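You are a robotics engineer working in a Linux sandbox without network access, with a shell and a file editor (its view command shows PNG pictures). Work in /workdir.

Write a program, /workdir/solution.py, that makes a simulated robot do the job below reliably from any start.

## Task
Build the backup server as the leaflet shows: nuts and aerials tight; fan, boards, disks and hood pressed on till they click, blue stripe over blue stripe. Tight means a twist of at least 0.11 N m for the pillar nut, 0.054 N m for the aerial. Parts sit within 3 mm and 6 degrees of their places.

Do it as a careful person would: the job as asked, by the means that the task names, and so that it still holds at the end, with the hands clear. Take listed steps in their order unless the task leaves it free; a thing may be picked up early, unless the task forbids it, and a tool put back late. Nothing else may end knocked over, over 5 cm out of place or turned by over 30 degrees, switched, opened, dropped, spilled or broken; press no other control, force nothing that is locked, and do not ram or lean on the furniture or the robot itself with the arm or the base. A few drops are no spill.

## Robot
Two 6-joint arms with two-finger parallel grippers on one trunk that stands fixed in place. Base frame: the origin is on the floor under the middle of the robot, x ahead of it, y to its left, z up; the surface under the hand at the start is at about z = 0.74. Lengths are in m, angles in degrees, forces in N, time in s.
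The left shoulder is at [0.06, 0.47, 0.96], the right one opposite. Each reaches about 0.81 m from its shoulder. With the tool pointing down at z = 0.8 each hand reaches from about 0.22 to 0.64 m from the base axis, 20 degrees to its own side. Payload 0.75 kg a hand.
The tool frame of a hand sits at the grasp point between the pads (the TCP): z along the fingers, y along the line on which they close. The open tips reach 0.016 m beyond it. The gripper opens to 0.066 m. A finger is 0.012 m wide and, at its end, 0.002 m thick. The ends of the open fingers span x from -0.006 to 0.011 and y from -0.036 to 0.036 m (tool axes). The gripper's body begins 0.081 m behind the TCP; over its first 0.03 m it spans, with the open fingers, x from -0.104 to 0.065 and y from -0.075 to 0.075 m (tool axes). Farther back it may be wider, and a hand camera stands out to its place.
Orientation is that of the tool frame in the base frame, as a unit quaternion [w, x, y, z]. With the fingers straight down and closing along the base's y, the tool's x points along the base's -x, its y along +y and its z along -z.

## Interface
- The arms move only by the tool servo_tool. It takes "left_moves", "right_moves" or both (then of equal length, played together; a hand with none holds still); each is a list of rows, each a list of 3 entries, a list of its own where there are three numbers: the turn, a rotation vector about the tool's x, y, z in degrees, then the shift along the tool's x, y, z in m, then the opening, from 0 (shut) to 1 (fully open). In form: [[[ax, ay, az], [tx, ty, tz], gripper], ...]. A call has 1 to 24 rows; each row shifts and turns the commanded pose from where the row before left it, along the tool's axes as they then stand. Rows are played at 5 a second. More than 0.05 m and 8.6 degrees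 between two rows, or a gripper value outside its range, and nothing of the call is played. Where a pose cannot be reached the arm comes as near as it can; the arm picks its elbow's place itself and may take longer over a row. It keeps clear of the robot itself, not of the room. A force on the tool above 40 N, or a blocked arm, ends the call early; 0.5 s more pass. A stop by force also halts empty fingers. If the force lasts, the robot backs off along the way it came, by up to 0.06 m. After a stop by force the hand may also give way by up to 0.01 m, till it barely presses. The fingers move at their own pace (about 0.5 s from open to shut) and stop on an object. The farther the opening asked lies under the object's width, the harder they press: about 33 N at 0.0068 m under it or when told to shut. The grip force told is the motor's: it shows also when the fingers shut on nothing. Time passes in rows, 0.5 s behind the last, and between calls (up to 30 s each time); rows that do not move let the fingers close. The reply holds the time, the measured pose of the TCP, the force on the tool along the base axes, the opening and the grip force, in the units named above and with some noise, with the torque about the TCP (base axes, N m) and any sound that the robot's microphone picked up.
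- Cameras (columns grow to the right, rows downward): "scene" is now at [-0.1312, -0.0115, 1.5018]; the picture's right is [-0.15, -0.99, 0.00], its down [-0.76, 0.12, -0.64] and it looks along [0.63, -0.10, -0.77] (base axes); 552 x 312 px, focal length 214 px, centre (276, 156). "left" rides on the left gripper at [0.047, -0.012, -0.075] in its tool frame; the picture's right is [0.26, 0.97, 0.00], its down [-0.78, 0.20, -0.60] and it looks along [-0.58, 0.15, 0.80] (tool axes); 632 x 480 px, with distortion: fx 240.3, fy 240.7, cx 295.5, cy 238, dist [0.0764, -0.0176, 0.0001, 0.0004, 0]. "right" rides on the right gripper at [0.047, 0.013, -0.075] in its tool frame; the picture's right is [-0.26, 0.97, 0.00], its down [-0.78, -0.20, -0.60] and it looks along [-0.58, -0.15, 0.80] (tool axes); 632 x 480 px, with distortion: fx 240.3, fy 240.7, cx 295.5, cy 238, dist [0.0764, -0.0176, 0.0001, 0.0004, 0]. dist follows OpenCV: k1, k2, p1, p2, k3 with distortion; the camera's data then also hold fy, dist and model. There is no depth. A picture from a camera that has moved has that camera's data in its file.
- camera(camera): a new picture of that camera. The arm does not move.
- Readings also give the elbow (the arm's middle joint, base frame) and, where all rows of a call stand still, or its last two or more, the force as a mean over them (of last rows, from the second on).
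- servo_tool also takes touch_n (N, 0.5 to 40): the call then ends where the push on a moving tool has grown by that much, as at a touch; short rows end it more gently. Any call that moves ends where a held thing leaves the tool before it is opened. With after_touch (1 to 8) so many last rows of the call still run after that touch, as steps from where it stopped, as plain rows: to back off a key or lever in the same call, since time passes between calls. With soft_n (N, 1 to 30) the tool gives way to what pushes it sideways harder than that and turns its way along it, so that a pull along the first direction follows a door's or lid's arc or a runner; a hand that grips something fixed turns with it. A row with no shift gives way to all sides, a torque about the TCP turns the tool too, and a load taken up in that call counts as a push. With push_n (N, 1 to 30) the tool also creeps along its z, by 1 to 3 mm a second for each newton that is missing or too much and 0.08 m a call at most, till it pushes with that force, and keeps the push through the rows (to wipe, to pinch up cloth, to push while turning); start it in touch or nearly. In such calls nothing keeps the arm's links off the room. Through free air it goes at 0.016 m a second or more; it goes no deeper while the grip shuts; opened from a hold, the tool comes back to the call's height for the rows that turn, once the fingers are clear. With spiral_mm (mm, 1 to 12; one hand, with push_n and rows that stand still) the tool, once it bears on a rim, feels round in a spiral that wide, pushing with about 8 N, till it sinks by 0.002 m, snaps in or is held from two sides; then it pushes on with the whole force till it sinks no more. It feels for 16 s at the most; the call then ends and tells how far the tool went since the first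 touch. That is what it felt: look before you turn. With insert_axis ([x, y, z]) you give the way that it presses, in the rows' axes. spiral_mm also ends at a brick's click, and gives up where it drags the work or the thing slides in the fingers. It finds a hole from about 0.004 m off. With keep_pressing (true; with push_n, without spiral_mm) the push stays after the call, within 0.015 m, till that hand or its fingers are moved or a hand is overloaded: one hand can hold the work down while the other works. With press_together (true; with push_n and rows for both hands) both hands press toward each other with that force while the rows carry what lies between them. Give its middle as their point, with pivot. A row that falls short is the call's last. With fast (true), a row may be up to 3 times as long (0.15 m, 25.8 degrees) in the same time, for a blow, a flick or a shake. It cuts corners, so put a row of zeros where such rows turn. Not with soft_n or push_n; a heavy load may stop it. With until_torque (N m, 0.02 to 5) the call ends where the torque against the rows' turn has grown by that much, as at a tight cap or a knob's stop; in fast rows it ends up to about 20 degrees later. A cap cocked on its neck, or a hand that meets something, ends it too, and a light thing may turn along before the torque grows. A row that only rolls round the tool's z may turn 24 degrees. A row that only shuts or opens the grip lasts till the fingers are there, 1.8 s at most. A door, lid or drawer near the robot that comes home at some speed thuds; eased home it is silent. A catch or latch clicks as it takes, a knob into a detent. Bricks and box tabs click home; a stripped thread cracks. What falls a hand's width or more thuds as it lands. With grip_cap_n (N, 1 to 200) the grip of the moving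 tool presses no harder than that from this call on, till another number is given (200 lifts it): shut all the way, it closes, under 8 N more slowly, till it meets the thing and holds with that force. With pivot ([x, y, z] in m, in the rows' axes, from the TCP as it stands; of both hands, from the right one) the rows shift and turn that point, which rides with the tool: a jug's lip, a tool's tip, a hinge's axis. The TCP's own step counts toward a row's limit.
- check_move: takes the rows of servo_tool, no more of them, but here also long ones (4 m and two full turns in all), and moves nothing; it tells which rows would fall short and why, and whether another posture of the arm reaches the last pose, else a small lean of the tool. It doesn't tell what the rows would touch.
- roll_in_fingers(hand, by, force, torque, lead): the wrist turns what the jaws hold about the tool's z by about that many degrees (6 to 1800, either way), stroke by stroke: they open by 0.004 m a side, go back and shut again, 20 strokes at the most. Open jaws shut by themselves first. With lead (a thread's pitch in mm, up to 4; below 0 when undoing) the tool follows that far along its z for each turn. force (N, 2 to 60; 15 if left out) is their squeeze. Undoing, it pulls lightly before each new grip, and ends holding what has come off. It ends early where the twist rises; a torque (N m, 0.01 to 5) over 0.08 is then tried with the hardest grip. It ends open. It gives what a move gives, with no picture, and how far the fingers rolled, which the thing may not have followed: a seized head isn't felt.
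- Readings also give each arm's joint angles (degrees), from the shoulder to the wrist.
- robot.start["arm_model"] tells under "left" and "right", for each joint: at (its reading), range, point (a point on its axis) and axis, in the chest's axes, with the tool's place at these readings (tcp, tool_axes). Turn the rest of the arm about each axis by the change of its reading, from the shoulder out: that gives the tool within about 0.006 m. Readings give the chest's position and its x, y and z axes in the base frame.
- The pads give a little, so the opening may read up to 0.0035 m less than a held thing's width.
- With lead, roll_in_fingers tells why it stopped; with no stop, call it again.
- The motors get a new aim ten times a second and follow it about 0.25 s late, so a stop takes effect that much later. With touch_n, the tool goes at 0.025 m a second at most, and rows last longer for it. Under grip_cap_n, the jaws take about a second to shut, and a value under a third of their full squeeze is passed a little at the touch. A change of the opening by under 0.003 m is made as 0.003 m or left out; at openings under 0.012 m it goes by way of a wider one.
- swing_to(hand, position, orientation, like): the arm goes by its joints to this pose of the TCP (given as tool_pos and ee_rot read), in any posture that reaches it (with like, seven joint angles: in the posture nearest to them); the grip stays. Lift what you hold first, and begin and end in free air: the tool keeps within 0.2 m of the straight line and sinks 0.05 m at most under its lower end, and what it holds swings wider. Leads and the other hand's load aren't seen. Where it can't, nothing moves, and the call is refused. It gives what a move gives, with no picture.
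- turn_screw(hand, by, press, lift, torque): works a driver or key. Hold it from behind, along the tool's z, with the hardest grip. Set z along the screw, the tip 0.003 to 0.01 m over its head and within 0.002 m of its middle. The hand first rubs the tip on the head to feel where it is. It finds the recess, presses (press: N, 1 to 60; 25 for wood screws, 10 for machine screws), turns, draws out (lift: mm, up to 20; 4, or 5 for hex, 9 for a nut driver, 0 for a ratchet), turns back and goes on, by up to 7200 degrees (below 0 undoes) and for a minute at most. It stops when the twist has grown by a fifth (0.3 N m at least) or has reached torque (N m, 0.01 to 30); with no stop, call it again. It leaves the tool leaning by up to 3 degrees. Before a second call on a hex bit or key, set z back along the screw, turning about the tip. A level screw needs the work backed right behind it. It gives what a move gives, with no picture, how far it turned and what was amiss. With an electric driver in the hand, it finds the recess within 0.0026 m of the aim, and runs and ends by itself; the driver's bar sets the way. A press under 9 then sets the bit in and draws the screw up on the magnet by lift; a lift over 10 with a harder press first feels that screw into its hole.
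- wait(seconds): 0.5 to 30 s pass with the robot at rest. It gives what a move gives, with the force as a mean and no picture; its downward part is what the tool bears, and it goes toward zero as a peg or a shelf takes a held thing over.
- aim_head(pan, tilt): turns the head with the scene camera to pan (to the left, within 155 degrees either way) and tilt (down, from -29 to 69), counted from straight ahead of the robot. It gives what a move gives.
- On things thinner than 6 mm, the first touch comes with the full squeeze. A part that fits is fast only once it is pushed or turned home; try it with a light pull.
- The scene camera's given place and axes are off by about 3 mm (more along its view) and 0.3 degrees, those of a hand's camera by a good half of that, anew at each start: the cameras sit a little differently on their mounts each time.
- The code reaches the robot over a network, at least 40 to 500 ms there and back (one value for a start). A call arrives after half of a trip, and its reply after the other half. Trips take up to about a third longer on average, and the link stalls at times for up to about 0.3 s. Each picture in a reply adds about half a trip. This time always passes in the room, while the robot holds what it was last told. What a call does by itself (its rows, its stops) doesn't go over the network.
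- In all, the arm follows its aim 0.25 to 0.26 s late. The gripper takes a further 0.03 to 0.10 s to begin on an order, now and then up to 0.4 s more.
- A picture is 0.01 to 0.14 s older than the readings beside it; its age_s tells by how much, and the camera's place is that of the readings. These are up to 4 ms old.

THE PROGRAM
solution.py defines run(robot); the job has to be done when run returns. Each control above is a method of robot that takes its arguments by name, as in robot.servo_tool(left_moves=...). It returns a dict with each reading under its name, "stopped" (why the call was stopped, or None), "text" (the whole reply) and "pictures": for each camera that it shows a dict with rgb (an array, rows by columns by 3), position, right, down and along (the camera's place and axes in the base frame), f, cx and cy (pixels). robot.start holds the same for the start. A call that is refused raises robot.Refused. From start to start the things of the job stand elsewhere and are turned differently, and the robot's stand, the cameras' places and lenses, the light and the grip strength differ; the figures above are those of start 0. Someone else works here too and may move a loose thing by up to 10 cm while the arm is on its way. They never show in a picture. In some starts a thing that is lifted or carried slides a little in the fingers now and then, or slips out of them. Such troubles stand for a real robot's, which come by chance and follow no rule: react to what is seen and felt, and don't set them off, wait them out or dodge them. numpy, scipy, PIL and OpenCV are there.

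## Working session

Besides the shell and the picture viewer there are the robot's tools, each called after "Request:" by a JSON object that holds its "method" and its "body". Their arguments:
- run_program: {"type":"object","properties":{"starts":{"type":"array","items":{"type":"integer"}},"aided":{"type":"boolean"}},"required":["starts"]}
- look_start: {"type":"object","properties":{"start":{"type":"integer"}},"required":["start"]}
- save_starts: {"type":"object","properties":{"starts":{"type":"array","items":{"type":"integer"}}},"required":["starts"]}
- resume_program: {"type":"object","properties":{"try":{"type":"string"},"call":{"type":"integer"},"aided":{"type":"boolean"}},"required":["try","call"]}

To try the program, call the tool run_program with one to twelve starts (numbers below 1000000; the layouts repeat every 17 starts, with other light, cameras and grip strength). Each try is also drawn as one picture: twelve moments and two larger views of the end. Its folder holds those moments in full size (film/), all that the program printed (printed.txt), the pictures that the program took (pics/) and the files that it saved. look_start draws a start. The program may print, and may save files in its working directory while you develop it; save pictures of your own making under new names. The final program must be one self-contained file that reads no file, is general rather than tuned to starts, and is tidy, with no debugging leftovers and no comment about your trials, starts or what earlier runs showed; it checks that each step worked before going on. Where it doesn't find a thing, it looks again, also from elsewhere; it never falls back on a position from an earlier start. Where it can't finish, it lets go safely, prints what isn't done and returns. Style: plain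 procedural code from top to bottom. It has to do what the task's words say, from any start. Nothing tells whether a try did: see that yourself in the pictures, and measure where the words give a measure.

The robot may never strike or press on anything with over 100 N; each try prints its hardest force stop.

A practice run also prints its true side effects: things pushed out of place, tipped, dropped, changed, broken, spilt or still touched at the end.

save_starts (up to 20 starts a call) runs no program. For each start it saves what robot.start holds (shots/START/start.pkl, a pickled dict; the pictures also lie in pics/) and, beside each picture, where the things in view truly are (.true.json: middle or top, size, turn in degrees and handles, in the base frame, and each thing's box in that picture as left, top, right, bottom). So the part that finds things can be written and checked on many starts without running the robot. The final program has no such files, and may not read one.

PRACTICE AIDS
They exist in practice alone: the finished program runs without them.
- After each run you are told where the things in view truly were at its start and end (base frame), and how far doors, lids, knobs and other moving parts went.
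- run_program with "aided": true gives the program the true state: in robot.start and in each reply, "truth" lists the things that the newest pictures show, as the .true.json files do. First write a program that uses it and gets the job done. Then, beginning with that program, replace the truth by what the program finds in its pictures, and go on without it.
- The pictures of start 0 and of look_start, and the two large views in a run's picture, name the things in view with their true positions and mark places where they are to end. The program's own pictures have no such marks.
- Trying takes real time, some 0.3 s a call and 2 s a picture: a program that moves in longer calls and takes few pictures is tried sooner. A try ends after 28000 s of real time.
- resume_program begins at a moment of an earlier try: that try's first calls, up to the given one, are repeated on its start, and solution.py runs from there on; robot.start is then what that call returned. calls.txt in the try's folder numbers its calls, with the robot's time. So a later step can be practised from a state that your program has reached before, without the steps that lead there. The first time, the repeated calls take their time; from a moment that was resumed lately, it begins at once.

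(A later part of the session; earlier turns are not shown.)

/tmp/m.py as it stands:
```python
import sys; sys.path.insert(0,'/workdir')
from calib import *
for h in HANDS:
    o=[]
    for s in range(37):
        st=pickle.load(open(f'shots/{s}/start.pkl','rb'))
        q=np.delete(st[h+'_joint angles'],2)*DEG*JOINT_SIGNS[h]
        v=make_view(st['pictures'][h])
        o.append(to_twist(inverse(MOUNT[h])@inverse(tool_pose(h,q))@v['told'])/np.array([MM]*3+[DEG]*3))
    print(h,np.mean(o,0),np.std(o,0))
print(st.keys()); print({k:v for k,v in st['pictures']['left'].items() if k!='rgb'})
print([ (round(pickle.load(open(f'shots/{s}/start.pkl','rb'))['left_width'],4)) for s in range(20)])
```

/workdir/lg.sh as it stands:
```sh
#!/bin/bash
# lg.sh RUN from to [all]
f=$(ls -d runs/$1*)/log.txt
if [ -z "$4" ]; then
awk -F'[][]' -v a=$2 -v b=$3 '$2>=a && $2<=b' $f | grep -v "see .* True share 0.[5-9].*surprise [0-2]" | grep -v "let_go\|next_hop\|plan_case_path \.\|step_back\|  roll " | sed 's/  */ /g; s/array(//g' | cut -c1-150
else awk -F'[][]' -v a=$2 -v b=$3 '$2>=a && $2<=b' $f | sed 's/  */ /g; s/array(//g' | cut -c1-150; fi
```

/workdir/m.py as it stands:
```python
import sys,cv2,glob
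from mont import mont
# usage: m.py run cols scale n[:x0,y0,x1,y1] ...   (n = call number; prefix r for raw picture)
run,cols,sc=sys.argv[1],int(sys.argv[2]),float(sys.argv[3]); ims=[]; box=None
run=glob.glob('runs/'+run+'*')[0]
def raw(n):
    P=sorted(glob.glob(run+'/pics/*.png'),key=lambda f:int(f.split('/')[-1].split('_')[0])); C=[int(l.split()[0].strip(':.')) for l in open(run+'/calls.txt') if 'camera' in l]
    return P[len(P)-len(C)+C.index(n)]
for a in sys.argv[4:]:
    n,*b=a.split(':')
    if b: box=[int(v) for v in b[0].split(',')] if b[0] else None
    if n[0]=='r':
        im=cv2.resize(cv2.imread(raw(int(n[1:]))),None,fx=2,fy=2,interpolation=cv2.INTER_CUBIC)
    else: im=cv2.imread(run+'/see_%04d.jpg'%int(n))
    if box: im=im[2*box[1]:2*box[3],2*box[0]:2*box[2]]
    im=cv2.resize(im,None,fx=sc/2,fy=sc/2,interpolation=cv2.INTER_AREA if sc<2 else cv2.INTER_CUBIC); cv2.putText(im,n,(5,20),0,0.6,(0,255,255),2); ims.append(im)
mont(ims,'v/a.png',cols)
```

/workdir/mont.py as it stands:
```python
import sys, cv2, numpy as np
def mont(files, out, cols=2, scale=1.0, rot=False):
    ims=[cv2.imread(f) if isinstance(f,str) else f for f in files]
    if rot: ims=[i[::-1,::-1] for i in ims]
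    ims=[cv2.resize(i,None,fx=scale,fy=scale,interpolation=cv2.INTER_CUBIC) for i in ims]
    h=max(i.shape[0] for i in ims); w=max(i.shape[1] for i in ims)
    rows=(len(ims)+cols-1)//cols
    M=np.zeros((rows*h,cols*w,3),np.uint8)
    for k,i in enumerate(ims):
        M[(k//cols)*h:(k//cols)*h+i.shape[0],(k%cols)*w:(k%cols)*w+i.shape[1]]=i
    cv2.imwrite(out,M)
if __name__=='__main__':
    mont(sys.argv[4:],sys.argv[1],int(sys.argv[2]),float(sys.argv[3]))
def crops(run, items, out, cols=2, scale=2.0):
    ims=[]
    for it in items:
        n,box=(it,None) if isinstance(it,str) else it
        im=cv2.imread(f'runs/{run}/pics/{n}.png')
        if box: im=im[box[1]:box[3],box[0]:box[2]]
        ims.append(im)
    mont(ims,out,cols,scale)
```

```bash
cd /workdir && ./lg.sh 045_start5 20 200 | cut -c1-200
```

```text
[29] pick done 16s ('F [-2.4 2.8 2.2] T [0.01 0.08 0. ] w 44.8 sq 33', [-0.3, -0. , 0.6, 0. , -0.1, -0. ]))
[31] held fan [-0. 0. 0.7 -0. 0.2 -0.1] true [0.408, 0.029, 0.775] yaw -149.0 tilt 0 est-true [ 4. -1. -0.]
[31] put left [392 306 740 0 0]
[33] held fan [-0. 0. 0.7 0. 0.2 -0.1] true [0.389, 0.306, 0.775] yaw 180.0 tilt 0 est-true [ 4. -0. 1.]
[39] put done 12s F [ 0.2 -0.3 -2.4] T [-0.02 -0.05 0.01] w 55.8 sq 0
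[39] draw_case .
[39] pick right case [607 -32 740 -95 0] lean 32 w 16 at [45. 0. 22.]
[50] pick done 16s ('F [-9.5 -8.8 3.1] T [ 0.21 -0.1 0.24] w 15.9 sq 33', [ 0.6, 0. , -0.4, 0. , -0.1, 0. ]))
[52] carrying [596.5 -30.4 740.7 -95.5 0. 0. ] [ 0.9 0. -0.5 -0.2 -0.1 0. ] load 5.0 F [ 14.1 12.4 -12.7] T [-0.15 -0.01 -0.22] w 15.9 sq 33 true [0.5
[54] carrying [575.3 -23.5 740.2 -80.6 0. 0.2] [ 0.8 -0. -0.5 -0.5 0.2 0.1] load 5.0 F [ 11.6 10.7 -11.7] T [-0.33 0.11 -0.15] w 15.9 sq 33 true [0.57
[56] carrying [573.2 -20.1 740.4 -65.3 0.2 0.3] [ 0.8 -0.1 -0.5 -0.9 0.5 0.2] load 5.0 F [ 6. 4.7 -11.3] T [-0.23 -0.18 0. ] w 15.9 sq 33 true [0.57, 
[58] carrying [573.5 -21.9 740.3 -65.4 0.3 0.3] [ 0.8 -0.1 -0.5 -0.9 0.4 0.1] load 5.0 F [ 5.3 5.3 -11. ] T [-0.23 -0.04 -0.01] w 15.9 sq 33 true [0.5
[63] draw_case done 36s ([-105.3, -118.1, 0.1, 0. , 0. , 65.8]), 'true [0.571, -0.021, 0.757] yaw -65.0 tilt 0 est-true [ 3. -2. 0.]')
[63] draw_case .
[63] pick right case [574 -23 740 -66 0] lean 40 w 10 at [-79. 0. 16.]
[75] pick done 14s ('F [-0.7 -3.7 6.2] T [ 0.05 -0.17 -0.07] w 9.3 sq 33', [3.6, 0. , 0.7, 0. , 0.3, 0. ]))
[77] carrying [565.5 -27.7 740. -54.9 0. -0. ] [ 3.8 0.4 0.4 2.5 -0.2 3.2] load 3.0 F [ 6.5 8.6 -6.4] T [-0.1 0.11 -0.31] w 9.5 sq 33 true [0.563, -0.
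[78] <servo_tool> stopped in row 8 (right hand): the held thing left the tool; the commanded pose is now the measured one ['stopped in row 8 (right ha
[79] lose case
[79] PRINT Setback with the processor: the case is not where it was
[79] CHECKPOINT setback1 call 79
[81] find case
[99] find done 25s ([568., -31., 747.]), 'true [0.56, -0.029, 0.757] yaw -50.0 tilt 0 est-true [ 7. -3. 7.]')
[99] plan_case_path done 4s 
[99] draw_case .
[99] pick right case [568 -31 747 -51 1] lean 40 w 10 at [13. 0. 16.]
[103] see case False share 0.13 n 1074 surprise 1.1 [ 0.8 -1.3 -0.1 -0.1 0.1 0.2]
[103] see case False share 0.13 n 1075 surprise 0.8 [ 0.8 -1.3 -0.1 -0.2 0.2 0.3]
[103] lose case
[103] PRINT Setback with the processor: the case is not where it was
[103] CHECKPOINT setback2 call 103
[103] find case
[121] find done 23s ([567., -32., 746.]), 'true [0.56, -0.029, 0.757] yaw -50.0 tilt 0 est-true [ 7. -3. 6.]')
[121] plan_case_path done 4s 
[121] draw_case .
[121] pick right case [567 -32 746 -51 1] lean 32 w 16 at [45. 0. 22.]
[125] see case False share 0.13 n 1242 surprise 3.0 [ 4. -1.1 2.2 -0.1 -0.4 0.2]
[125] see case False share 0.11 n 1255 surprise 1.7 [ 3.1 -2.2 0.4 -0. 0.5 0.2]
[125] lose case
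[125] PRINT Setback with the processor: the case is not where it was
[125] CHECKPOINT setback3 call 125
[125] find case
[143] find done 22s ([567., -32., 745.]), 'true [0.56, -0.029, 0.757] yaw -50.0 tilt 0 est-true [ 6. -3. 6.]')
[143] plan_case_path done 4s 
[143] draw_case .
[143] pick right case [567 -32 745 -51 1] lean 32 w 16 at [45. 0. 22.]
[147] see case True share 0.37 n 1198 surprise 5.1 [-4. -3.9 -4.3 -0.6 -0.6 0.1]
[149] see case False share 0.55 n 902 surprise 7.0 [-1.2 1.2 -1.7 0.1 0.6 0. ]
[149] see case False share 0.42 n 908 surprise 3.2 [-0.8 0.6 -1.1 -0.1 0.3 0.1]
[149] lose case
[149] PRINT Setback with the processor: the case is not where it was
[149] CHECKPOINT setback4 call 149
[150] find case
[168] find done 21s ([566., -32., 744.]), 'true [0.56, -0.029, 0.757] yaw -50.0 tilt 0 est-true [ 6. -4. 4.]')
[168] plan_case_path done 4s 
[168] draw_case .
[168] pick right case [566 -32 744 -51 1] lean 32 w 16 at [45. 0. 22.]
[172] see case True share 0.62 n 1182 surprise 4.7 [-3.8 -2.1 -4.1 -0.5 0.3 0.1]
[180] pick done 14s ('F [-2.1 -1. 0.4] T [ 0.07 -0.25 0.04] w 15.9 sq 34', [ 1.4, 0. , 0.8, 0. , 0. , -0. ]))
[182] carrying [568.2 -22.8 743. -51.9 0. 0.2] [ 1.8 0. 0.9 0.1 0.2 -0.4] load 5.0 F [ -9.2 -10.4 1.8] T [ 0.05 -0.18 0.15] w 15.9 sq 33 true [0.564, 
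[184] carrying [528.1 -9. 743.5 -51.2 -0. 0.2] [ 1.9 0. 0.9 0.2 0.3 -0.4] load 5.0 F [ 9.7 6.4 -9.1] T [-0.35 -0.12 -0.04] w 15.9 sq 33 true [0.524, -
[186] carrying [494.4 0.1 743.6 -50.1 -0. 0.3] [ 1.8 -0. 0.9 0. 0.3 -0.1] load 5.0 F [ 8. 5.7 -9.1] T [-0.09 -0.01 0.04] w 15.9 sq 33 true [0.491, 0.0
[188] carrying [481.5 5.5 743.5 -42.5 -0.1 0.2] [1.9 0.1 0.9 0.8 0.3 0.6] load 5.0 F [-5.1 -6.1 -0.5] T [ 0.05 -0.45 -0.31] w 15.9 sq 33 true [0.478, 
[190] carrying [455.2 12.2 743.6 -31. -0.2 0.3] [2. 0. 0.9 0.4 0.3 0.5] load 5.0 F [ 8.2 5.8 -7.2] T [-0.05 0.05 -0.06] w 15.9 sq 33 true [0.452, 0.01
[192] carrying [445.5 18.8 743.8 -22.6 -0.2 0.4] [2. 0.1 0.8 0.7 0.2 0.6] load 5.0 F [-2.6 -4.7 0.4] T [-0.13 -0.09 -0.24] w 15.9 sq 33 true [0.442, 0
[194] carrying [423.6 25.8 743.7 -3.5 -0.2 0.3] [2.2 0.1 0.9 0.9 0.2 0.9] load 5.0 F [-4. -7.2 1. ] T [ 0.03 0.01 -0.17] w 16.1 sq 33 true [0.421, 0.0
[196] carrying [422. 26.3 743.8 -2.4 -0.2 0.3] [ 2.2 -0. 0.9 0.3 0.2 0.5] load 5.0 F [ 4.1 2.3 -4. ] T [-0.09 0.13 0.01] w 15.9 sq 33 true [0.419, 0.0
```

```bash
cd /workdir && grep -h "carrying\|draw_case\|^.* pick . *[a-z]* case" runs/045_start[123]/log.txt | sed 's/  */ /g; s/array(//g' | cut -c1-220
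```

```text
[83] draw_case .
[83] pick right case [562 -16 740 -83 0] lean 40 w 16 at [45. 0. 22.]
[97] carrying [563.4 1.7 740. -83.3 -0.1 -0. ] [ 0.2 -0. 0.3 0. -0.4 -0.2] load 5.0 F [-7. -9.2 -1.6] T [-0.05 -0.07 -0.01] w 15.8 sq 32 true [0.56, 0.001, 0.757] yaw -84.0 tilt 0 est-true [3. 1. 0.]
[99] carrying [552.5 32.5 740.4 -83. -0.1 0.1] [ 0.2 -0. 0.3 -0.3 -0.2 -0.3] load 5.0 F [ -6.2 -10.5 -0.7] T [0.09 0.08 0.13] w 15.8 sq 31 true [0.55, 0.031, 0.757] yaw -83.0 tilt 0 est-true [2. 1. 1.]
[101] carrying [526.4 42. 740.3 -72.6 -0.1 0.1] [ 0.2 0.1 0.3 0.4 -0.3 -0.1] load 5.0 F [ 8.3 9.5 -12. ] T [-0.3 -0.15 -0.15] w 15.8 sq 31 true [0.524, 0.041, 0.757] yaw -73.0 tilt 0 est-true [2. 1. 1.]
[103] carrying [523.3 47. 739.9 -49.5 0. 0.2] [ 0.3 0.3 0. 1.7 -0.2 0.4] load 5.0 F [-4.3 -2.7 -2.7] T [-0.25 0.09 -0.14] w 16.2 sq 31 true [0.521, 0.045, 0.757] yaw -50.0 tilt 0 est-true [2. 2. 0.]
[105] carrying [527.9 42.6 739.7 -30. 0.1 0.2] [ 0.4 0.4 -0.1 1.9 -0.2 0.5] load 5.0 F [-7.1 -3.3 -2.8] T [-0.14 -0.23 -0.14] w 16.2 sq 31 true [0.526, 0.041, 0.757] yaw -31.0 tilt 0 est-true [2. 1. 0.]
[107] carrying [530.3 40.1 739.9 -29.5 0.3 0.1] [ 0.5 0.2 -0.1 1.3 -0.2 0.2] load 5.0 F [ 9.3 8.1 -11.5] T [-0.01 -0.18 -0.06] w 16.2 sq 31 true [0.528, 0.038, 0.757] yaw -30.0 tilt 0 est-true [2. 2. 0.]
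[112] draw_case done 42s ([-167.8, -66.2, 0. , 0. , 0. , 117.3]), 'true [0.529, 0.036, 0.757] yaw -30.0 tilt 0 est-true [3. 2. 0.]')
[112] draw_case .
[112] pick left case [532 38 740 -30 0] lean -16 w 2 at [ 0. 69. 18.]
[125] carrying [524.5 36.8 741.4 -13.7 0. 1. ] [-0.2 0. -1. -0.6 -0.5 0.6] load 3.0 F [ 8.2 -7.5 -8.5] T [ 0.21 0.13 -0.23] w 2.9 sq 31 true [0.521, 0.036, 0.758] yaw -14.0 tilt 1 est-true [3. 0. 1.]
[127] carrying [524.9 38.2 741.5 11.4 0. 0.9] [-0.1 0.1 -0.9 -0.5 -0.4 0.6] load 3.0 F [ 6.1 -7.7 -8.6] T [ 0.22 0.28 -0.26] w 2.9 sq 31 true [0.522, 0.038, 0.758] yaw 11.0 tilt 1 est-true [ 3. -0. 1.]
[129] carrying [525.7 38. 741.3 36. 0. 0.6] [ 0. 0.2 -0.9 -0.1 -0.1 0.7] load 3.0 F [-7.8 6.2 -1.9] T [ 0.02 0.12 -0.38] w 2.9 sq 31 true [0.523, 0.038, 0.757] yaw 36.0 tilt 1 est-true [ 3. -0. 2.]
[131] carrying [520. 41.2 742. 53.9 0.1 1.2] [ 0. -0. -0.9 -0.9 -0.1 0.8] load 3.0 F [-5.2 5. -3.1] T [ 0.15 0.06 -0.36] w 2.9 sq 31 true [0.517, 0.041, 0.758] yaw 54.0 tilt 1 est-true [ 3. -0. 1.]
[133] carrying [505.5 51.2 742.4 65.2 0.1 1.9] [-0.1 -0.2 -0.8 -1.5 0. 0.8] load 3.0 F [ 1.7 -3.2 -8.4] T [ 0.17 0.04 -0.31] w 2.9 sq 31 true [0.503, 0.051, 0.758] yaw 65.0 tilt 2 est-true [ 3. -0. 2.]
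[135] carrying [492.2 61. 742.2 76. -0.2 1.3] [-0.2 -0.2 -0.6 -1.3 0.4 0.7] load 3.0 F [ 8.4 -10.3 -9.2] T [ 0.19 0.21 -0.22] w 2.9 sq 32 true [0.489, 0.061, 0.758] yaw 76.0 tilt 1 est-true [ 4. -0. 2.]
[137] carrying [470.3 67.9 742. 82.4 -0. 1.4] [-0.1 -0.2 -0.6 -1.6 0.2 0.5] load 3.0 F [ 7.5 -9.6 -8.2] T [ 0.06 0.21 -0.09] w 2.9 sq 31 true [0.467, 0.068, 0.758] yaw 82.0 tilt 1 est-true [ 4. -0. 1.]
[139] carrying [430.3 68.3 742.2 83.5 -0. 1.7] [-0.1 -0.3 -0.5 -2. 0.5 0.2] load 3.0 F [ 7.4 -8.4 -8.6] T [ 0.08 0.24 -0.01] w 2.9 sq 31 true [0.428, 0.069, 0.758] yaw 83.0 tilt 2 est-true [ 3. -1. 2.]
[141] carrying [388.1 66.4 742.1 82.8 -0.1 1.6] [-0.1 -0.2 -0.4 -1.8 0.6 0.4] load 3.0 F [ 5.8 -7.2 -8.7] T [ 0.21 0.15 -0.09] w 2.9 sq 31 true [0.385, 0.067, 0.758] yaw 83.0 tilt 1 est-true [ 4. -1. 2.]
[143] carrying [354.1 64.5 742.2 86.9 -0.1 1.7] [-0.1 -0.3 -0.3 -2. 0.5 0.6] load 3.0 F [ 5.1 -6.7 -8.8] T [ 0.19 0.21 -0.14] w 2.9 sq 31 true [0.351, 0.066, 0.758] yaw 87.0 tilt 2 est-true [ 4. -2. 2.]
[145] carrying [353.5 64.5 742.8 87. -0.1 2. ] [-0.1 -0.3 -0.3 -2.3 0.5 0.7] load 3.0 F [ 3. -2. -8.4] T [ 0.08 0.2 -0.09] w 2.9 sq 31 true [0.351, 0.066, 0.759] yaw 87.0 tilt 2 est-true [ 3. -1. 1.]
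[150] draw_case done 49s ([-1.1, -0.5, -0. , -0. , -0. , 0.5]), 'true [0.35, 0.066, 0.757] yaw 87.0 tilt 0 est-true [ 3. -1. 0.]')
[84] draw_case .
[84] pick left case [601 52 740 0 0] lean -24 w 10 at [-79. 0. 16.]
[98] carrying [582.2 56.7 741.4 0.3 -0.9 0.1] [-0.2 -0.3 0.7 -1.5 -0. -0.5] load 3.0 F [11.2 -5.9 -8.5] T [ 0.03 0.02 -0.02] w 9.5 sq 30 true [0.581, 0.055, 0.758] yaw 0.0 tilt 1 est-true [1. 2. 1.]
[100] carrying [538.9 53.2 741.3 0.1 -0.9 0.1] [-0.2 -0.3 0.8 -1.6 0.1 -0.8] load 3.0 F [ 9.3 -5. -8.3] T [ 0.06 0.08 -0.03] w 9.5 sq 30 true [0.537, 0.052, 0.758] yaw 0.0 tilt 1 est-true [2. 1. 1.]
[102] carrying [512.8 65.9 741.5 -0.9 -1.2 0.1] [-0.2 -0.5 0.9 -2.1 -0.2 -0.5] load 3.0 F [ 7.2 -5.7 -8.8] T [ 0.11 0.12 -0.07] w 9.5 sq 30 true [0.512, 0.065, 0.758] yaw -1.0 tilt 1 est-true [1. 1. 1.]
[104] carrying [498.6 84.4 741.6 1.3 -1.3 0.1] [-0.3 -0.6 1. -2.3 -0.3 0.4] load 3.0 F [ 6.3 -7. -7.6] T [ 0.1 0.06 -0.37] w 9.5 sq 30 true [0.497, 0.083, 0.758] yaw 1.0 tilt 1 est-true [2. 1. 1.]
[106] carrying [481.7 89.3 741.7 12.3 -1.2 0.1] [-0.3 -0.6 1.1 -2.4 -0.1 0.1] load 3.0 F [ 5.5 -5.9 -8.6] T [-0.05 -0.01 -0.3 ] w 9.5 sq 30 true [0.48, 0.088, 0.758] yaw 12.0 tilt 1 est-true [2. 1. 1.]
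[108] carrying [461. 90.2 742.3 28.2 -1.4 0.1] [-0.3 -0.6 1.2 -2.6 -0.4 0.1] load 3.0 F [ 6.6 -4.7 -8.2] T [-0.04 0.07 -0.36] w 9.5 sq 31 true [0.46, 0.09, 0.758] yaw 28.0 tilt 1 est-true [1. 0. 2.]
[110] carrying [458.7 90. 742. 28.5 -1.4 0.1] [-0.3 -0.6 1.2 -2.4 -0.4 -0.1] load 3.0 F [ 5.8 -5.3 -8. ] T [-0.1 -0.02 -0.3 ] w 9.5 sq 30 true [0.458, 0.089, 0.758] yaw 28.0 tilt 1 est-true [1. 1. 1.]
[115] draw_case done 38s ([-0.9, 3.1, -0. , -0. , -0. , 1.8]), 'true [0.457, 0.089, 0.757] yaw 28.0 tilt 0 est-true [2. 1. 0.]')
[62] draw_case .
[62] pick left case [548 50 740 -91 0] lean 0 w 10 at [-79. 0. 16.]
[76] carrying [537.6 54.4 741.9 -86.2 -1.2 0.1] [ 0.7 0.3 0.1 1.3 0.1 -0.4] load 3.0 F [11.6 -9.2 -8.1] T [0.15 0.02 0.07] w 9.5 sq 33 true [0.538, 0.05, 0.758] yaw -87.0 tilt 1 est-true [-1. 4. 1.]
[78] carrying [524.5 53.4 741.7 -67.9 -1.1 0.1] [0.7 0.2 0.2 1. 0.2 0.7] load 3.0 F [ 0.2 -2.6 -7.4] T [ 0. -0.1 -0.34] w 9.5 sq 33 true [0.525, 0.048, 0.758] yaw -69.0 tilt 1 est-true [-0. 5. 1.]
[80] carrying [528.4 58.6 742.1 -45.3 -1. 0.1] [0.4 0.3 0.4 1.3 0.1 0.9] load 3.0 F [ 7.6 -8.3 -8.4] T [ 0.12 0.13 -0.42] w 9.5 sq 33 true [0.529, 0.054, 0.758] yaw -46.0 tilt 1 est-true [-0. 4. 2.]
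[82] carrying [531.3 72.2 742.2 -27.3 -1.1 0.1] [0.4 0.4 0.5 1.6 0.1 0.9] load 3.0 F [ 6. -7.3 -7.5] T [-0.08 0.11 -0.36] w 9.5 sq 33 true [0.532, 0.067, 0.758] yaw -28.0 tilt 1 est-true [-0. 5. 2.]
[84] carrying [530.2 69. 740.8 -4.9 -0.2 0.1] [0.3 0.1 0.7 0.7 0.1 2.9] load 3.0 F [-4.1 2.9 -2.8] T [ 0.03 -0.03 -0.47] w 9.9 sq 33 true [0.531, 0.064, 0.757] yaw -6.0 tilt 0 est-true [-1. 5. 1.]
[86] carrying [535.1 62.6 740.8 14.3 -0.1 0.1] [ 0.4 -0.1 0.7 0.5 0.2 5.8] load 3.0 F [-5.1 4.9 -2.4] T [-0.08 -0.03 -0.48] w 10.6 sq 33 true [0.536, 0.058, 0.757] yaw 14.0 tilt 0 est-true [-1. 4. 1.]
[88] carrying [535.2 62.7 740.7 14.6 -0.1 0.1] [ 0.4 -0.1 0.7 0.3 -0.1 5.5] load 3.0 F [-3.8 1.5 -2.9] T [ 0.09 -0.08 -0.42] w 10.3 sq 33 true [0.536, 0.058, 0.757] yaw 14.0 tilt 0 est-true [-1. 5. 1.]
[93] draw_case done 41s ([-174.8, 72.1, -0.1, -0. , -0. , 79.7]), 'true [0.535, 0.059, 0.757] yaw 13.0 tilt 0 est-true [-0. 4. 0.]')
[93] draw_case .
[93] pick left case [535 63 740 14 0] lean -24 w 16 at [45. 0. 22.]
[106] carrying [526.9 68.3 740.5 31.5 0.1 0.1] [1.3 0.1 2.6 0.1 0.3 0.5] load 5.0 F [ 9.7 -5.1 -5.5] T [-0.01 0.02 -0.32] w 16.1 sq 33 true [0.527, 0.064, 0.757] yaw 31.0 tilt 0 est-true [-0. 4. 1.]
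[108] carrying [512.5 68.7 740.4 46.6 -0. -0. ] [ 1.3 0.1 2.7 -0.1 0.2 0.4] load 5.0 F [ 9. -4.9 -7.1] T [ 0.22 -0.01 -0.08] w 16.1 sq 33 true [0.513, 0.064, 0.757] yaw 46.0 tilt 0 est-true [-0. 5. 1.]
[110] carrying [501. 68.4 740.9 63.8 0.1 -0.1] [ 1.4 0. 2.8 -0.2 0.3 0.4] load 5.0 F [ 5.6 -4.8 -8.2] T [ 0.27 -0.14 -0.03] w 16.1 sq 33 true [0.501, 0.064, 0.757] yaw 63.0 tilt 0 est-true [0. 4. 1.]
[112] carrying [496.2 78.9 740.6 78.1 -0.1 -0.1] [ 1.4 0.1 2.8 -0.2 0.4 0.4] load 5.0 F [ 6.8 -5.7 -7.6] T [ 0.06 -0.04 -0.03] w 16.1 sq 33 true [0.497, 0.075, 0.757] yaw 77.0 tilt 0 est-true [-1. 4. 1.]
[114] carrying [481.1 89.1 740.5 87.9 -0.2 -0. ] [ 1.4 0. 2.9 -0.3 0.2 0.3] load 5.0 F [ 5.6 -5.6 -8. ] T [ 0.13 -0.05 -0.01] w 16.1 sq 33 true [0.482, 0.085, 0.757] yaw 87.0 tilt 0 est-true [-1. 4. 1.]
[116] carrying [447.2 95.6 740.9 90.2 0. -0.1] [ 1.4 0. 2.9 -0.4 0.3 0.1] load 5.0 F [ 7. -4.3 -6.5] T [0.18 0.09 0.15] w 16.1 sq 33 true [0.448, 0.092, 0.757] yaw 90.0 tilt 0 est-true [-1. 4. 1.]
[118] carrying [412. 98.8 740.9 90.1 -0. -0. ] [ 1.5 0. 2.9 -0.4 0.2 -0.1] load 5.0 F [ 5.2 -4.8 -3.3] T [0.19 0. 0.12] w 16.1 sq 33 true [0.413, 0.096, 0.757] yaw 89.0 tilt 0 est-true [-1. 3. 1.]
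[120] carrying [374.8 99.8 740.4 90.2 -0.3 0. ] [ 1.4 0.1 3. -0.3 0.2 -0.1] load 5.0 F [ 3.9 -3.4 -2. ] T [0.17 0.09 0.14] w 16.1 sq 33 true [0.375, 0.098, 0.757] yaw 90.0 tilt 0 est-true [-0. 2. 1.]
[122] carrying [347.3 90.9 741. 94.9 -0.1 -0. ] [ 1.5 0. 3. -0.4 -0.1 -0.1] load 5.0 F [ 4.6 -5.3 -3.3] T [0.12 0.07 0. ] w 16.1 sq 33 true [0.348, 0.089, 0.757] yaw 94.0 tilt 0 est-true [-1. 2. 1.]
[124] carrying [346.8 90.6 740.3 94.9 -0.3 0.1] [ 1.5 0.1 3. -0.2 0.1 -0.1] load 5.0 F [-0.8 4.8 -0.1] T [-0.08 -0.12 0.3 ] w 16.1 sq 33 true [0.348, 0.089, 0.757] yaw 94.0 tilt 0 est-true [-1. 2. 1.]
[129] draw_case done 51s ([-0.8, -0. , -0. , -0. , -0. , -1.1]), 'true [0.348, 0.089, 0.757] yaw 94.0 tilt 0 est-true [-1. 2. 0.]')
```

```bash
cd /workdir && ./lg.sh 045_start1 17 48 all | cut -c1-170; ./lg.sh 045_start1 178 243 | cut -c1-170
```

```text
[19] CHECKPOINT survey call 19
[19] plan_case_path . -0.8
[19] plan_case_path done 7s 
[19] next_hop heat sink . .
[19] next_hop done 1s 
[19] pick left heat sink [391 9 740 85 0] lean 0 w 46 at [ 0. 0. 14.]
[23] see heat sink False share 0.05 n 578 surprise 1.0 [-1.1 -0.5 -0.3 -0.1 -0. -0.3]
[23] see heat sink False share 0.07 n 578 surprise 1.6 [ 3.7 -0.3 -0.2 -0.1 -0.2 -2.3]
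[23] lose heat sink
[23] PRINT Setback with the processor: the heat sink is not where it was
[23] CHECKPOINT setback1 call 23
[23] step_back
[23] find heat sink
[40] find done 20s ([335., 47., 740.]), 'true [0.331, 0.047, 0.753] yaw -99.0 tilt 0 est-true [ 4. -0. -0.]')
[40] plan_case_path . -0.8
[40] plan_case_path done 5s 
[40] next_hop heat sink . .
[40] next_hop done 1s 
[40] pick left heat sink [335 47 740 81 0] lean 0 w 46 at [ 0. 0. 14.]
[44] see heat sink True share 0.76 n 574 surprise 0.5 [-0.3 0.4 -0.2 -0.1 0.1 0.1]
[44] see fan True share 0.81 n 142 surprise 1.3 [-0.1 0.8 0.6 -0.3 -0. -0. ]
[46] see heat sink True share 0.68 n 603 surprise 0.6 [-0.1 0. 0. 0. 0.1 -0. ]
[178] push to 0.0 0N -> [-0.2 0.3 1.7] [ 0.1 -0.2 -0.2] F [-0.6 -1.3 2.1] T [-0.08 0.07 0. ] w 36.4 sq 31
[179] push to 0.0 5N -> [ 1. -0.8 0.4] [-0. 0.1 0.1] F [-3.8 -6. 8. ] T [ 0.15 -0.01 0.1 ] w 36.4 sq 32
[183] BUILT processor True calls 164 real 235 true [0.348, 0.033, 0.76] yaw 86.0 tilt 0 est-true [ 3. -1. -0.]
[183] CHECKPOINT done processor call 183
[183] pick left heat sink [332 365 740 0 0] lean 0 w 46 at [ 0. 0. 14.]
[193] pick done 12s ('F [1.4 0.2 8.6] T [-0.13 0.18 -0.14] w 45.0 sq 31', [ 0.1, -0. , 0.1, 0. , -0. , 0. ]))
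[195] held heat sink [-0.2 0. -0.2 0.1 -0.3 -0. ] true [0.33, 0.364, 0.783] yaw 179.0 tilt 0 est-true [ 3. -1. 0.]
[195] line_up left [-33 0 22 0 0] 0.013999999999999999
[196] <servo_tool> stopped in row 4 (left hand): the held thing left the tool; the commanded pose is now the measured one ['stopped in row 4 (left han
[197] lose heat sink
[197] PRINT Setback with the heat sink: the heat sink is not where it was
[197] CHECKPOINT setback2 call 197
[198] find heat sink
[215] find done 18s ([333., 352., 740.]), 'true [0.33, 0.352, 0.753] yaw 157.0 tilt 0 est-true [ 3. 0. -0.]')
[215] pick left heat sink [333 352 740 157 0] lean 0 w 46 at [ 0. 0. 14.]
[224] pick done 9s ('F [-1.6 1.4 -0.3] T [-0.04 -0.05 -0.06] w 45.0 sq 31', [ 0.1, -0. , 1.2, -0. , -0.2, 0. ]))
[226] see heat sink False share 0.17 n 523 surprise 2.0 [ 0. 0.5 -0.3 3.7 -0.2 0.2]
[226] see heat sink True share 0.71 n 566 surprise 3.1 [ -0.2 -0.2 -11.9 0.1 0.3 0.1]
[226] held heat sink [ 0.3 0. 13.1 -0.3 -0.2 -0.1] true [0.332, 0.351, 0.769] yaw 157.0 tilt 0 est-true [ 2. -1. 1.]
[226] line_up left [-33 0 22 0 0] 0.013999999999999999
[228] held heat sink [ 0.3 0. 13.1 -0.3 -0.3 -0.1] true [0.348, 0.034, 0.817] yaw 87.0 tilt 1 est-true [ 3. -1. -1.]
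[230] held heat sink [ 0.3 0. 13. -0.3 -0.2 -0.1] true [0.35, 0.032, 0.792] yaw 87.0 tilt 0 est-true [ 2. -1. -1.]
[234] line_up done 10s [ 0.3 0. 13. -0.3 -0.2 -0.1]
[235] push to 8.0 0N -> [0.8 0.8 6.7] [ 0.1 -0. 0.2] F [-0.5 1.4 1.6] T [-0.06 -0.02 0. ] w 45.0 sq 31
[236] push to 1.7 3N -> [ 1. 1.4 -0.2] [-0. 0. 0.] F [-1.2 2.1 2.8] T [-0.14 -0.07 -0.09] w 45.0 sq 31
[237] push to 0.0 5N -> [ 0.1 0.7 -0.5] [-0. 0. 0.1] F [-1.9 3. 5.3] T [-0.1 -0.18 -0.1 ] w 45.0 sq 31
[241] BUILT heat sink True calls 58 real 65 true [0.348, 0.033, 0.775] yaw 87.0 tilt 0 est-true [ 3. -1. 0.]
[241] CHECKPOINT done heat sink call 241
```

```bash
cd /workdir && ./lg.sh 045_start3 129 203 | cut -c1-170
```

```text
[129] draw_case done 51s ([-0.8, -0. , -0. , -0. , -0. , -1.1]), 'true [0.348, 0.089, 0.757] yaw 94.0 tilt 0 est-true [-1. 2. 0.]')
[129] pick left processor [318 -51 761 -81 0] lean -8 w 38 at [0. 0. 2.]
[138] pick done 9s ('F [ 3.7 -5.4 1. ] T [-0.06 0. -0.05] w 36.3 sq 33', [-0.4, -0. , 0.1, 0. , -0.1, 0. ]))
[140] see processor True share 0.46 n 134 surprise 1.8 [ 0.8 0.1 0.8 0.1 -0.8 -0.5]
[140] held processor [-1. 0. -0.6 -0. -0.8 0.4] true [0.318, -0.053, 0.795] yaw -82.0 tilt 0 est-true [ 0. 1. -1.]
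[140] line_up left [-33 0 17 0 0] 0.006
[143] held processor [-0.9 0.2 -0.9 0.4 -1.5 0.2] true [0.348, 0.057, 0.798] yaw 94.0 tilt 2 est-true [-0. 3. -1.]
[145] held processor [-0.6 0.3 -1.4 0.6 -1.4 0. ] true [0.349, 0.056, 0.769] yaw 94.0 tilt 2 est-true [-1. 2. -0.]
[149] line_up done 12s [-0.6 0.3 -1.4 0.6 -1.4 0. ]
[150] push to 0.0 0N -> [1. 0.4 1.5] [ 0.1 -0.1 -0. ] F [-4.3 4.8 3.1] T [-0.01 -0.05 0.03] w 36.3 sq 33
[151] push to 0.0 5N -> [0.4 0.1 1.3] [-0.2 0.2 -0. ] F [ 1.9 -1.6 11. ] T [ 0. -0.14 -0.02] w 36.3 sq 34
[155] BUILT processor True calls 136 real 196 true [0.35, 0.056, 0.76] yaw 94.0 tilt 0 est-true [-0. 3. -0.]
[155] CHECKPOINT done processor call 155
[155] pick left heat sink [319 403 740 180 0] lean 0 w 46 at [ 0. 0. 14.]
[160] see heat sink False share 0.11 n 584 surprise 2.8 [ 4. 0.5 -0.3 0.1 -0.2 0.1]
[160] see heat sink False share 0.11 n 588 surprise 1.3 [ 4. 0.5 -0.3 0.1 -0. 0. ]
[160] lose heat sink
[160] PRINT Setback with the heat sink: the heat sink is not where it was
[160] CHECKPOINT setback1 call 160
[160] find heat sink
[177] find done 19s ([316., 471., 740.]), 'true [0.321, 0.469, 0.753] yaw -1.0 tilt 0 est-true [-5. 2. -0.]')
[177] pick left heat sink [316 471 740 180 0] lean 0 w 46 at [ 0. 0. 14.]
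[186] pick done 8s ('F [ 0. -0.4 5. ] T [ 0.02 -0.15 0.01] w 45.1 sq 33', [-0.4, 0. , 0.6, 0. , -0.1, 0. ]))
[188] held heat sink [-0.3 0. 0.6 -0. -0.2 0. ] true [0.319, 0.469, 0.783] yaw -1.0 tilt 0 est-true [-5. 2. -0.]
[188] line_up left [-33 0 22 0 0] 0.013999999999999999
[190] held heat sink [-0.2 0. 0.4 0. -0.3 0. ] true [0.35, 0.056, 0.816] yaw -86.0 tilt 0 est-true [ 0. 3. -0.]
[192] held heat sink [-0.2 0. 0.5 0.1 -0.2 0. ] true [0.349, 0.056, 0.792] yaw -86.0 tilt 0 est-true [ 0. 3. -0.]
[193] line_up done 8s [-0.2 0. 0.5 0.1 -0.2 0. ]
[194] push to 8.0 0N -> [-0.7 -0.4 8. ] [0. 0.2 0.3] F [ 0.4 -1.4 0.1] T [ 0.09 0.01 -0.01] w 45.1 sq 33
[195] push to 3.0 3N -> [-1.4 -0.4 0.6] [-0.1 0.2 0. ] F [-1.1 1.6 1.8] T [0.12 0.01 0.08] w 45.1 sq 33
[196] push to 0.0 5N -> [-1.2 -1.3 -0.3] [-0.2 0.3 0. ] F [-0.7 -0.2 5.9] T [ 0.13 0.25 -0.08] w 45.1 sq 33
[200] BUILT heat sink True calls 45 real 52 true [0.351, 0.055, 0.775] yaw -86.0 tilt 0 est-true [-1. 4. 0.]
[200] CHECKPOINT done heat sink call 200
```

```bash
cd /workdir && ./lg.sh 042_start1 330 660 | grep -v "see " | cut -c1-140 | head -150
```

```text
[339] pick done 22s ('F [ 0.6 -5.4 0.1] T [ 0.06 -0.01 0.08] w 14.8 sq 31', [ 0.5, 0. , 0.4, -0. , -0.1, -0. ]))
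[341] put left [332 318 740 45 0]
[350] put done 16s F [ 1.9 -3. -3.8] T [-0.09 -0.02 -0.03] w 24.5 sq 0
[350] pick left nut 2 [333 320 740 45 0] lean 0 w 15
[361] pick done 13s ('F [-1.3 1.1 0.4] T [-0.04 -0.03 -0.03] w 14.8 sq 30', [-0.7, 0. , 0.5, -0. , -0.2, -0. ]))
[363] line_up left [-33 44 26 45 0] 0.01
[371] line_up done 20s [-0.7 -0.1 2.1 -0.2 1.3 -0. ]
[372] push to 4.0 2N -> [0.2 0.6 4.6] [ 0.1 -0.1 -0. ] F [ 1.7 -2.7 9.7] T [ 0.15 0.14 -0.07] w 14.8 sq 31
[374] take_again left nut 2
[381] take_again done 9s ('F [-3.6 2.2 3.2] T [-0.18 0.01 -0.04] w 14.8 sq 31', [-1.2, 0.2, 40.5]), 'true [0.428, 0.085, 0.787] yaw -88.0 ti
[384] take_again left nut 2
[391] take_again done 8s ('F [ 2.9 -2.2 -0.4] T [-0.03 0.06 0.01] w 14.8 sq 31', [ 0.9, -0.1, 41.2]), 'true [0.428, 0.085, 0.786] yaw -24.0 
[394] take_again left nut 2
[398] take_again done 6s ('F [ 4.4 -5.2 0.2] T [ 0.15 -0.02 -0.08] w 14.8 sq 31', [ 0.2, 0.3, 40.7]), 'true [0.427, 0.087, 0.785] yaw 39.0 t
[401] take_again left nut 2
[405] take_again done 6s ('F [ 2.2 -2.5 0.3] T [-0.14 0.01 -0.03] w 14.8 sq 31', [ 0. , 0.1, 41. ]), 'true [0.427, 0.089, 0.785] yaw 102.0 t
[408] take_again left nut 2
[413] take_again done 8s ('F [ 0.6 -1.7 -0.6] T [-0.07 0.08 -0.05] w 14.4 sq 31', [ 1.8, 0.1, 40.5]), 'true [0.426, 0.09, 0.784] yaw 164.0 t
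[420] take_again left nut 2
[425] take_again done 8s ('F [1.1 1.2 0.1] T [-0.03 -0.11 0.06] w 14.4 sq 31', [ 2. , -0.2, 40.5]), 'true [0.426, 0.093, 0.784] yaw -146.0 t
[428] take_again left nut 2
[435] take_again done 9s ('F [ 6. -5.4 0.2] T [ 0.03 0.16 -0.05] w 14.8 sq 31', [ 1., -0., 39.]), 'true [0.425, 0.095, 0.783] yaw -80.0 tilt
[448] BUILT nut 2 True calls 120 real 230 true [0.425, 0.095, 0.783] yaw -80.0 tilt 0 est-true [ 3. -1. 0.]
[448] CHECKPOINT done nut 2 call 448
[448] pick left fan [320 233 740 0 0] lean 0 w 46
[458] pick done 17s ('F [-1.4 0.7 -0.9] T [-0.02 -0.02 0.03] w 45.0 sq 31', [-0.5, 0. , 1.5, -0. , -0.1, 0. ]))
[460] line_up left [ 0 0 22 0 0] 0.0066
[466] line_up done 17s [ 0. -0. 0.5 -0.2 0. 0.1]
[467] push to 0.6 2N -> [ 0. -0.5 1.2] [ 0.3 0.1 -0.3] F [-1.8 3.3 3.6] T [-0.05 0.04 0.01] w 45.0 sq 31
[468] push to 0.0 9N -> [ 0.2 -0.3 1. ] [-0. -0.3 0.1] F [-1.6 1.7 11.5] T [ 0.09 0.14 -0.1 ] w 45.0 sq 32
[469] push to 0.0 14N -> [ 0.3 -0.1 0.8] [ 0.2 0.1 -0.2] F [ 0.8 0.3 18.7] T [0.11 0.17 0.02] w 45.0 sq 31
[470] <servo_tool> None ['heard: snap']
[470] push to 0.0 19N -> [-0.4 -0.3 0.1] [-0. -0.2 -0.1] F [ 2.6 -2.4 22.1] T [ 0.2 -0.07 -0.29] w 45.0 sq 31
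[474] BUILT fan True calls 26 real 56 true [0.382, 0.112, 0.79] yaw 70.0 tilt 0 est-true [ 3. -2. 0.]
[474] CHECKPOINT done fan call 474
[474] pick left wireless card [401 241 754 -95 0] lean 0 w 4
[483] pick done 17s ('F [-1.8 0.8 0.6] T [-0.02 -0.07 0.01] w 2.9 sq 31', [-0.9, -0. , 0.7, 0. , -0.3, 0. ]))
[485] line_up left [-68 -55 12 0 0] 0.0101
[490] line_up done 14s [-0.9 -0. 0.6 0. -0.3 0. ]
[491] push to 4.1 2N -> [-0.1 -0.3 4.1] [-0.1 0. -0.1] F [-4.2 4.6 5.9] T [ 0.05 0.09 -0.01] w 2.9 sq 31
[492] push to 0.0 3N -> [ 0. -0.4 2.1] [ 0.2 -0.1 -0.1] F [ 0.6 0.1 10.2] T [0. 0.08 0. ] w 2.9 sq 31
[493] <servo_tool> None ['heard: snap']
[493] push to 0.0 9N -> [-0. -0.3 -1.2] [-0.1 0. -0. ] F [-0.9 2.8 7.4] T [ 0.01 0.04 -0.01] w 2.9 sq 31
[497] BUILT wireless card True calls 23 real 53 true [0.343, 0.163, 0.768] yaw -110.0 tilt 1 est-true [ 3. -1. 1.]
[497] CHECKPOINT done wireless card call 497
[497] pick left memory 1 [466 258 754 -95 0] lean 0 w 4
[506] pick done 22s ('F [ 0.9 -2.1 2.2] T [-0.04 0.07 0. ] w 2.9 sq 31', [ 1.3, -0. , -0.5, -0. , 0.2, 0. ]))
[508] line_up left [-79 0 12 0 0] 0.0101
[516] line_up done 23s [ 1.3 -0. -0.6 -0. 0.2 0. ]
[517] push to 4.1 2N -> [-0.1 -0.5 4.9] [0.1 0. 0. ] F [ 0.7 -1.4 5.3] T [ 0.02 0. -0.09] w 2.9 sq 31
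[518] push to 0.0 3N -> [-0.1 -0.2 3.5] [ 0. -0. 0.1] F [-2.6 2. 10.4] T [0.14 0.02 0.01] w 2.9 sq 31
[519] push to 0.0 3N -> [-0.3 -0.2 2.7] [ 0.1 -0. 0.1] F [-1.8 2.5 10.6] T [0.07 0.04 0.02] w 2.9 sq 31
[520] push to 0.0 3N -> [-0.2 -0.1 2.5] [0. 0. 0.1] F [-6.5 5.7 11. ] T [-0.02 -0.11 0.01] w 2.9 sq 31
[521] push to 0.0 5N -> [-0.2 -0.2 2.3] [0. 0.1 0.1] F [-2.2 2.7 13.5] T [ 0.06 -0.04 0. ] w 2.9 sq 31
[522] <servo_tool> None ['heard: snap']
[522] push to 0.0 9N -> [-0.2 -0.4 -1.3] [-0.1 -0.3 0.5] F [-0.3 -0.3 10.7] T [-0.07 0.01 -0.05] w 2.9 sq 31
[526] BUILT memory 1 True calls 29 real 78 true [0.398, 0.155, 0.767] yaw -109.0 tilt 0 est-true [ 4. -1. 1.]
[526] CHECKPOINT done memory 1 call 526
[526] pick left memory 2 [462 213 753 -95 0] lean 0 w 4
[535] pick done 15s ('F [ 4.7 -3.6 0.1] T [-0.03 -0.02 -0.04] w 2.9 sq 31', [ 0.5, -0. , 0.2, -0. , 0.1, 0. ]))
[537] line_up left [13 0 12 0 0] 0.0101
[544] line_up done 21s [ 0.5 -0. 0.2 -0. 0.1 0. ]
[545] push to 4.1 2N -> [-0.2 0. 4.6] [-0.2 0.2 0. ] F [-3.8 4. 6.4] T [ 0.09 0.01 -0.01] w 2.9 sq 31
[546] push to 0.0 3N -> [-0.2 -0.1 1.9] [-0. 0.1 0. ] F [-3.9 5.1 11.4] T [-0.07 -0.15 -0.01] w 2.9 sq 31
[547] <servo_tool> None ['heard: snap']
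[547] push to 0.0 9N -> [-0.4 -0.1 -1.2] [-0.1 -0. 0.2] F [-0.3 0.4 11.5] T [-0.09 -0.1 -0.03] w 2.9 sq 31
[551] BUILT memory 2 True calls 25 real 58 true [0.367, 0.068, 0.767] yaw -109.0 tilt 0 est-true [ 4. -1. 1.]
[551] CHECKPOINT done memory 2 call 551
[551] pick left disk 1 [582 248 753 -95 0] lean 0 w 10
[561] pick done 22s ('F [ 3.6 -1. 0.4] T [ 0.03 -0.07 -0.06] w 8.6 sq 30', [-1.4, -0. , 1.1, 0. , -0.3, -0. ]))
[563] line_up left [45 0 12 0 0] 0.0201
[570] line_up done 18s [-1.4 -0. 1.1 0. -0.3 -0. ]
[571] push to 14.1 2N -> [-0.4 1.6 10.8] [ 0.1 -0.1 0.2] F [0.3 0.7 2.1] T [-0.09 -0.15 -0.03] w 8.6 sq 31
[572] push to 5.8 3N -> [-1. 1.5 0.1] [-0.1 0.1 0.2] F [ 0.6 -0.8 1.2] T [-0.04 -0.06 -0.03] w 8.6 sq 31
[573] push to 0.0 9N -> [-0.3 1.4 -0.6] [ 0. -0.1 0.2] F [ 2.2 -1.8 1.2] T [ 0.01 -0.16 -0.09] w 8.6 sq 31
[574] <servo_tool> None ['heard: snap']
[574] push to 0.0 14N -> [-0.8 1. -2.2] [-0.6 0.3 0.2] F [-1.5 3.5 17.2] T [ 0.01 0. -0.01] w 8.6 sq 31
[578] BUILT disk 1 True calls 27 real 68 true [0.356, 0.038, 0.787] yaw -110.0 tilt 0 est-true [ 4. -1. 1.]
[578] CHECKPOINT done disk 1 call 578
[578] pick left disk 2 [578 203 753 -95 0] lean 0 w 10
[590] pick done 29s ('F [ 5.8 -2.8 -0.2] T [ 0. 0.01 -0.02] w 8.6 sq 31', [-0.9, -0. , 0.9, 0. , -0.4, 0. ]))
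[592] line_up left [77 0 12 0 0] 0.0201
[600] line_up done 22s [-0.9 -0. 0.8 0. -0.4 0. ]
[601] push to 14.1 2N -> [-0.7 -0.3 6.2] [ 0.1 0.3 -0.2] F [-1.3 2. -0.6] T [-0.34 -0.19 -0.12] w 8.6 sq 31
[602] push to 1.2 3N -> [-0.3 0.1 -0.9] [-0.1 -0. 0.1] F [-1.3 0.6 8.4] T [-0.03 -0.01 -0.13] w 8.6 sq 31
[603] push to 0.0 9N -> [-0.3 0. -0.4] [ 0.4 -0.1 -0. ] F [ 2.9 -4.3 0.1] T [-0.15 -0.09 -0.07] w 8.6 sq 31
[604] push to 0.0 14N -> [ 0.3 0.5 -0.9] [-0.5 -0.1 0.2] F [-4. 5.2 16.2] T [ 0.05 -0.18 -0.07] w 8.6 sq 31
[605] push to 0.0 19N -> [-0.2 -0.2 -0.8] [ 0.2 -0.2 -0.1] F [ 4.3 -4.9 9.3] T [-0.19 -0.17 -0.1 ] w 8.6 sq 31
[606] <servo_tool> None ['heard: snap']
[606] push to 0.0 24N -> [ 0.2 -0.9 -2. ] [-0.8 -0. 0.4] F [-0.7 0.7 25.5] T [ 0.03 -0.16 -0.12] w 8.6 sq 31
[610] BUILT disk 2 True calls 32 real 85 true [0.345, 0.008, 0.787] yaw -109.0 tilt 0 est-true [ 4. -1. 1.]
[610] CHECKPOINT done disk 2 call 610
[610] pick right hood [ 530 -248 740 2 0] lean 24 w 14
[624] pick done 29s ('F [-8.9 -3.4 2.1] T [ 0.19 -0.33 -0.04] w 15.5 sq 31', [ 1.2, 0. , -2.3, 0. , 0.6, 0. ]))
[626] line_up right [0 0 9 0 0] 0.0156
[635] line_up done 28s [ 4.1 -0.3 -0.7 -0.1 -1.1 -0. ]
[636] push to 9.6 2N -> [ 0.3 0.5 12.4] [-0.3 0.5 -0.2] F [ 4.8 7.2 -2.1] T [ 0.08 0.03 -0.05] w 15.5 sq 31
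[638] push to 9.6 2N -> [ 1. -1.1 4.8] [-0.5 -0.6 -0. ] F [-5.1 -7.5 0. ] T [ 0.17 -0.07 0.14] w 15.5 sq 32
[639] push to 0.0 3N -> [-1.5 -0.4 4.3] [0.3 1. 0. ] F [ 5.9 10.9 1.3] T [-0.13 0.26 0. ] w 15.5 sq 31
[640] push to 0.0 3N -> [-1.9 -0.3 3.4] [ 0.1 0.5 -0.1] F [0. 0.7 7.4] T [-0.07 0.13 0.07] w 15.5 sq 31
[641] push to 0.0 3N -> [-1.4 -0.5 3.7] [-0. 0.7 0.1] F [-1.4 -3. -0.3] T [ 0.42 -0.21 0.07] w 15.5 sq 31
[642] push to 0.0 5N -> [-1.8 -0.2 3.2] [ 0.2 0.3 -0. ] F [ 0.6 -1.3 9.3] T [0.04 0.14 0.02] w 15.5 sq 31
[643] push to 0.0 8N -> [-1. 0.1 4. ] [ 0.1 0.8 -0.1] F [ 6.1 10.9 2.5] T [-0.07 0.07 0.06] w 15.5 sq 31
[648] WATCH hood [ 1.7 -1.5 7.6 -0.2 -0.6 0. ] -> [ 0.4 -0.9 5.6 0.2 0.8 0.3]
[649] push to 9.6 2N -> [ 1.6 -0.2 2.7] [-0.2 -0.8 0. ] F [-3.5 -3.8 -0.4] T [ 0.3 -0.1 0.11] w 15.5 sq 31
[650] push to 0.0 3N -> [ 0.2 -0.2 2.8] [ 0.1 0.6 -0.1] F [ 7.4 11. 0.4] T [-0.24 0.16 0.02] w 15.5 sq 31
[651] push to 0.0 3N -> [-0.7 0.1 2. ] [-0. 0.4 0.1] F [-5.2 -6.5 4.1] T [ 0.29 -0.28 -0.01] w 15.5 sq 30
[652] push to 0.0 9N -> [0.7 0.4 2.5] [0.4 0.3 0.3] F [-0.1 1. 4.2] T [ 0.5 -0.09 -0.07] w 15.5 sq 31
[653] push to 0.0 14N -> [-0.2 0.6 1.8] [ 0.1 -0.1 0.2] F [-0.3 2.9 17.2] T [0.14 0.16 0.07] w 15.5 sq 30
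[654] push to 0.0 19N -> [0.4 1.6 2. ] [0.9 0.6 0.4] F [ 7.1 14.5 10.1] T [0.18 0.28 0.21] w 15.5 sq 31
[655] <servo_tool> None ['heard: snap']
[655] push to 0.0 24N -> [-0.3 1.5 0.7] [1. 0.2 0.5] F [ 0.3 4.7 21.1] T [0.12 0.2 0.08] w 15.5 sq 31
[659] BUILT hood True calls 49 real 153 true [0.371, 0.08, 0.802] yaw -110.0 tilt 0 est-true [ 4. -0. -1.]
[659] CHECKPOINT done hood call 659
[659] plan_case_path done 1s 
[659] slide_case .
[659] pick right case [ 375 80 741 -109 0] lean 24 w 14
```

```bash
cd /workdir && grep -n "camera" runs/042_start1/calls.txt | awk -F'[: ]+' '$2>=483 && $2<=600 {printf "%s ", $2}'; python3 m.py 042_start1 3 1.0 r485 r508 r563 r488 r511 r566
```

```text
485 487 489 497 502 504 508 510 512 526 529 531 537 539 541 551 556 558 563 565 567 578 582 584 592 594 596 Traceback (most recent call last):
  File "/workdir/m.py", line 13, in <module>
    im=cv2.resize(cv2.imread(raw(int(n[1:]))),None,fx=2,fy=2,interpolation=cv2.INTER_CUBIC)
                             ~~~^^^^^^^^^^^^
  File "/workdir/m.py", line 8, in raw
    return P[len(P)-len(C)+C.index(n)]
                           ~~~~~~~^^^
ValueError: 488 is not in list
```

```bash
cd /workdir && python3 m.py 042_start1 3 1.0 r485 r508 r563 r489 r512 r567
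```

```text
(no output)
```

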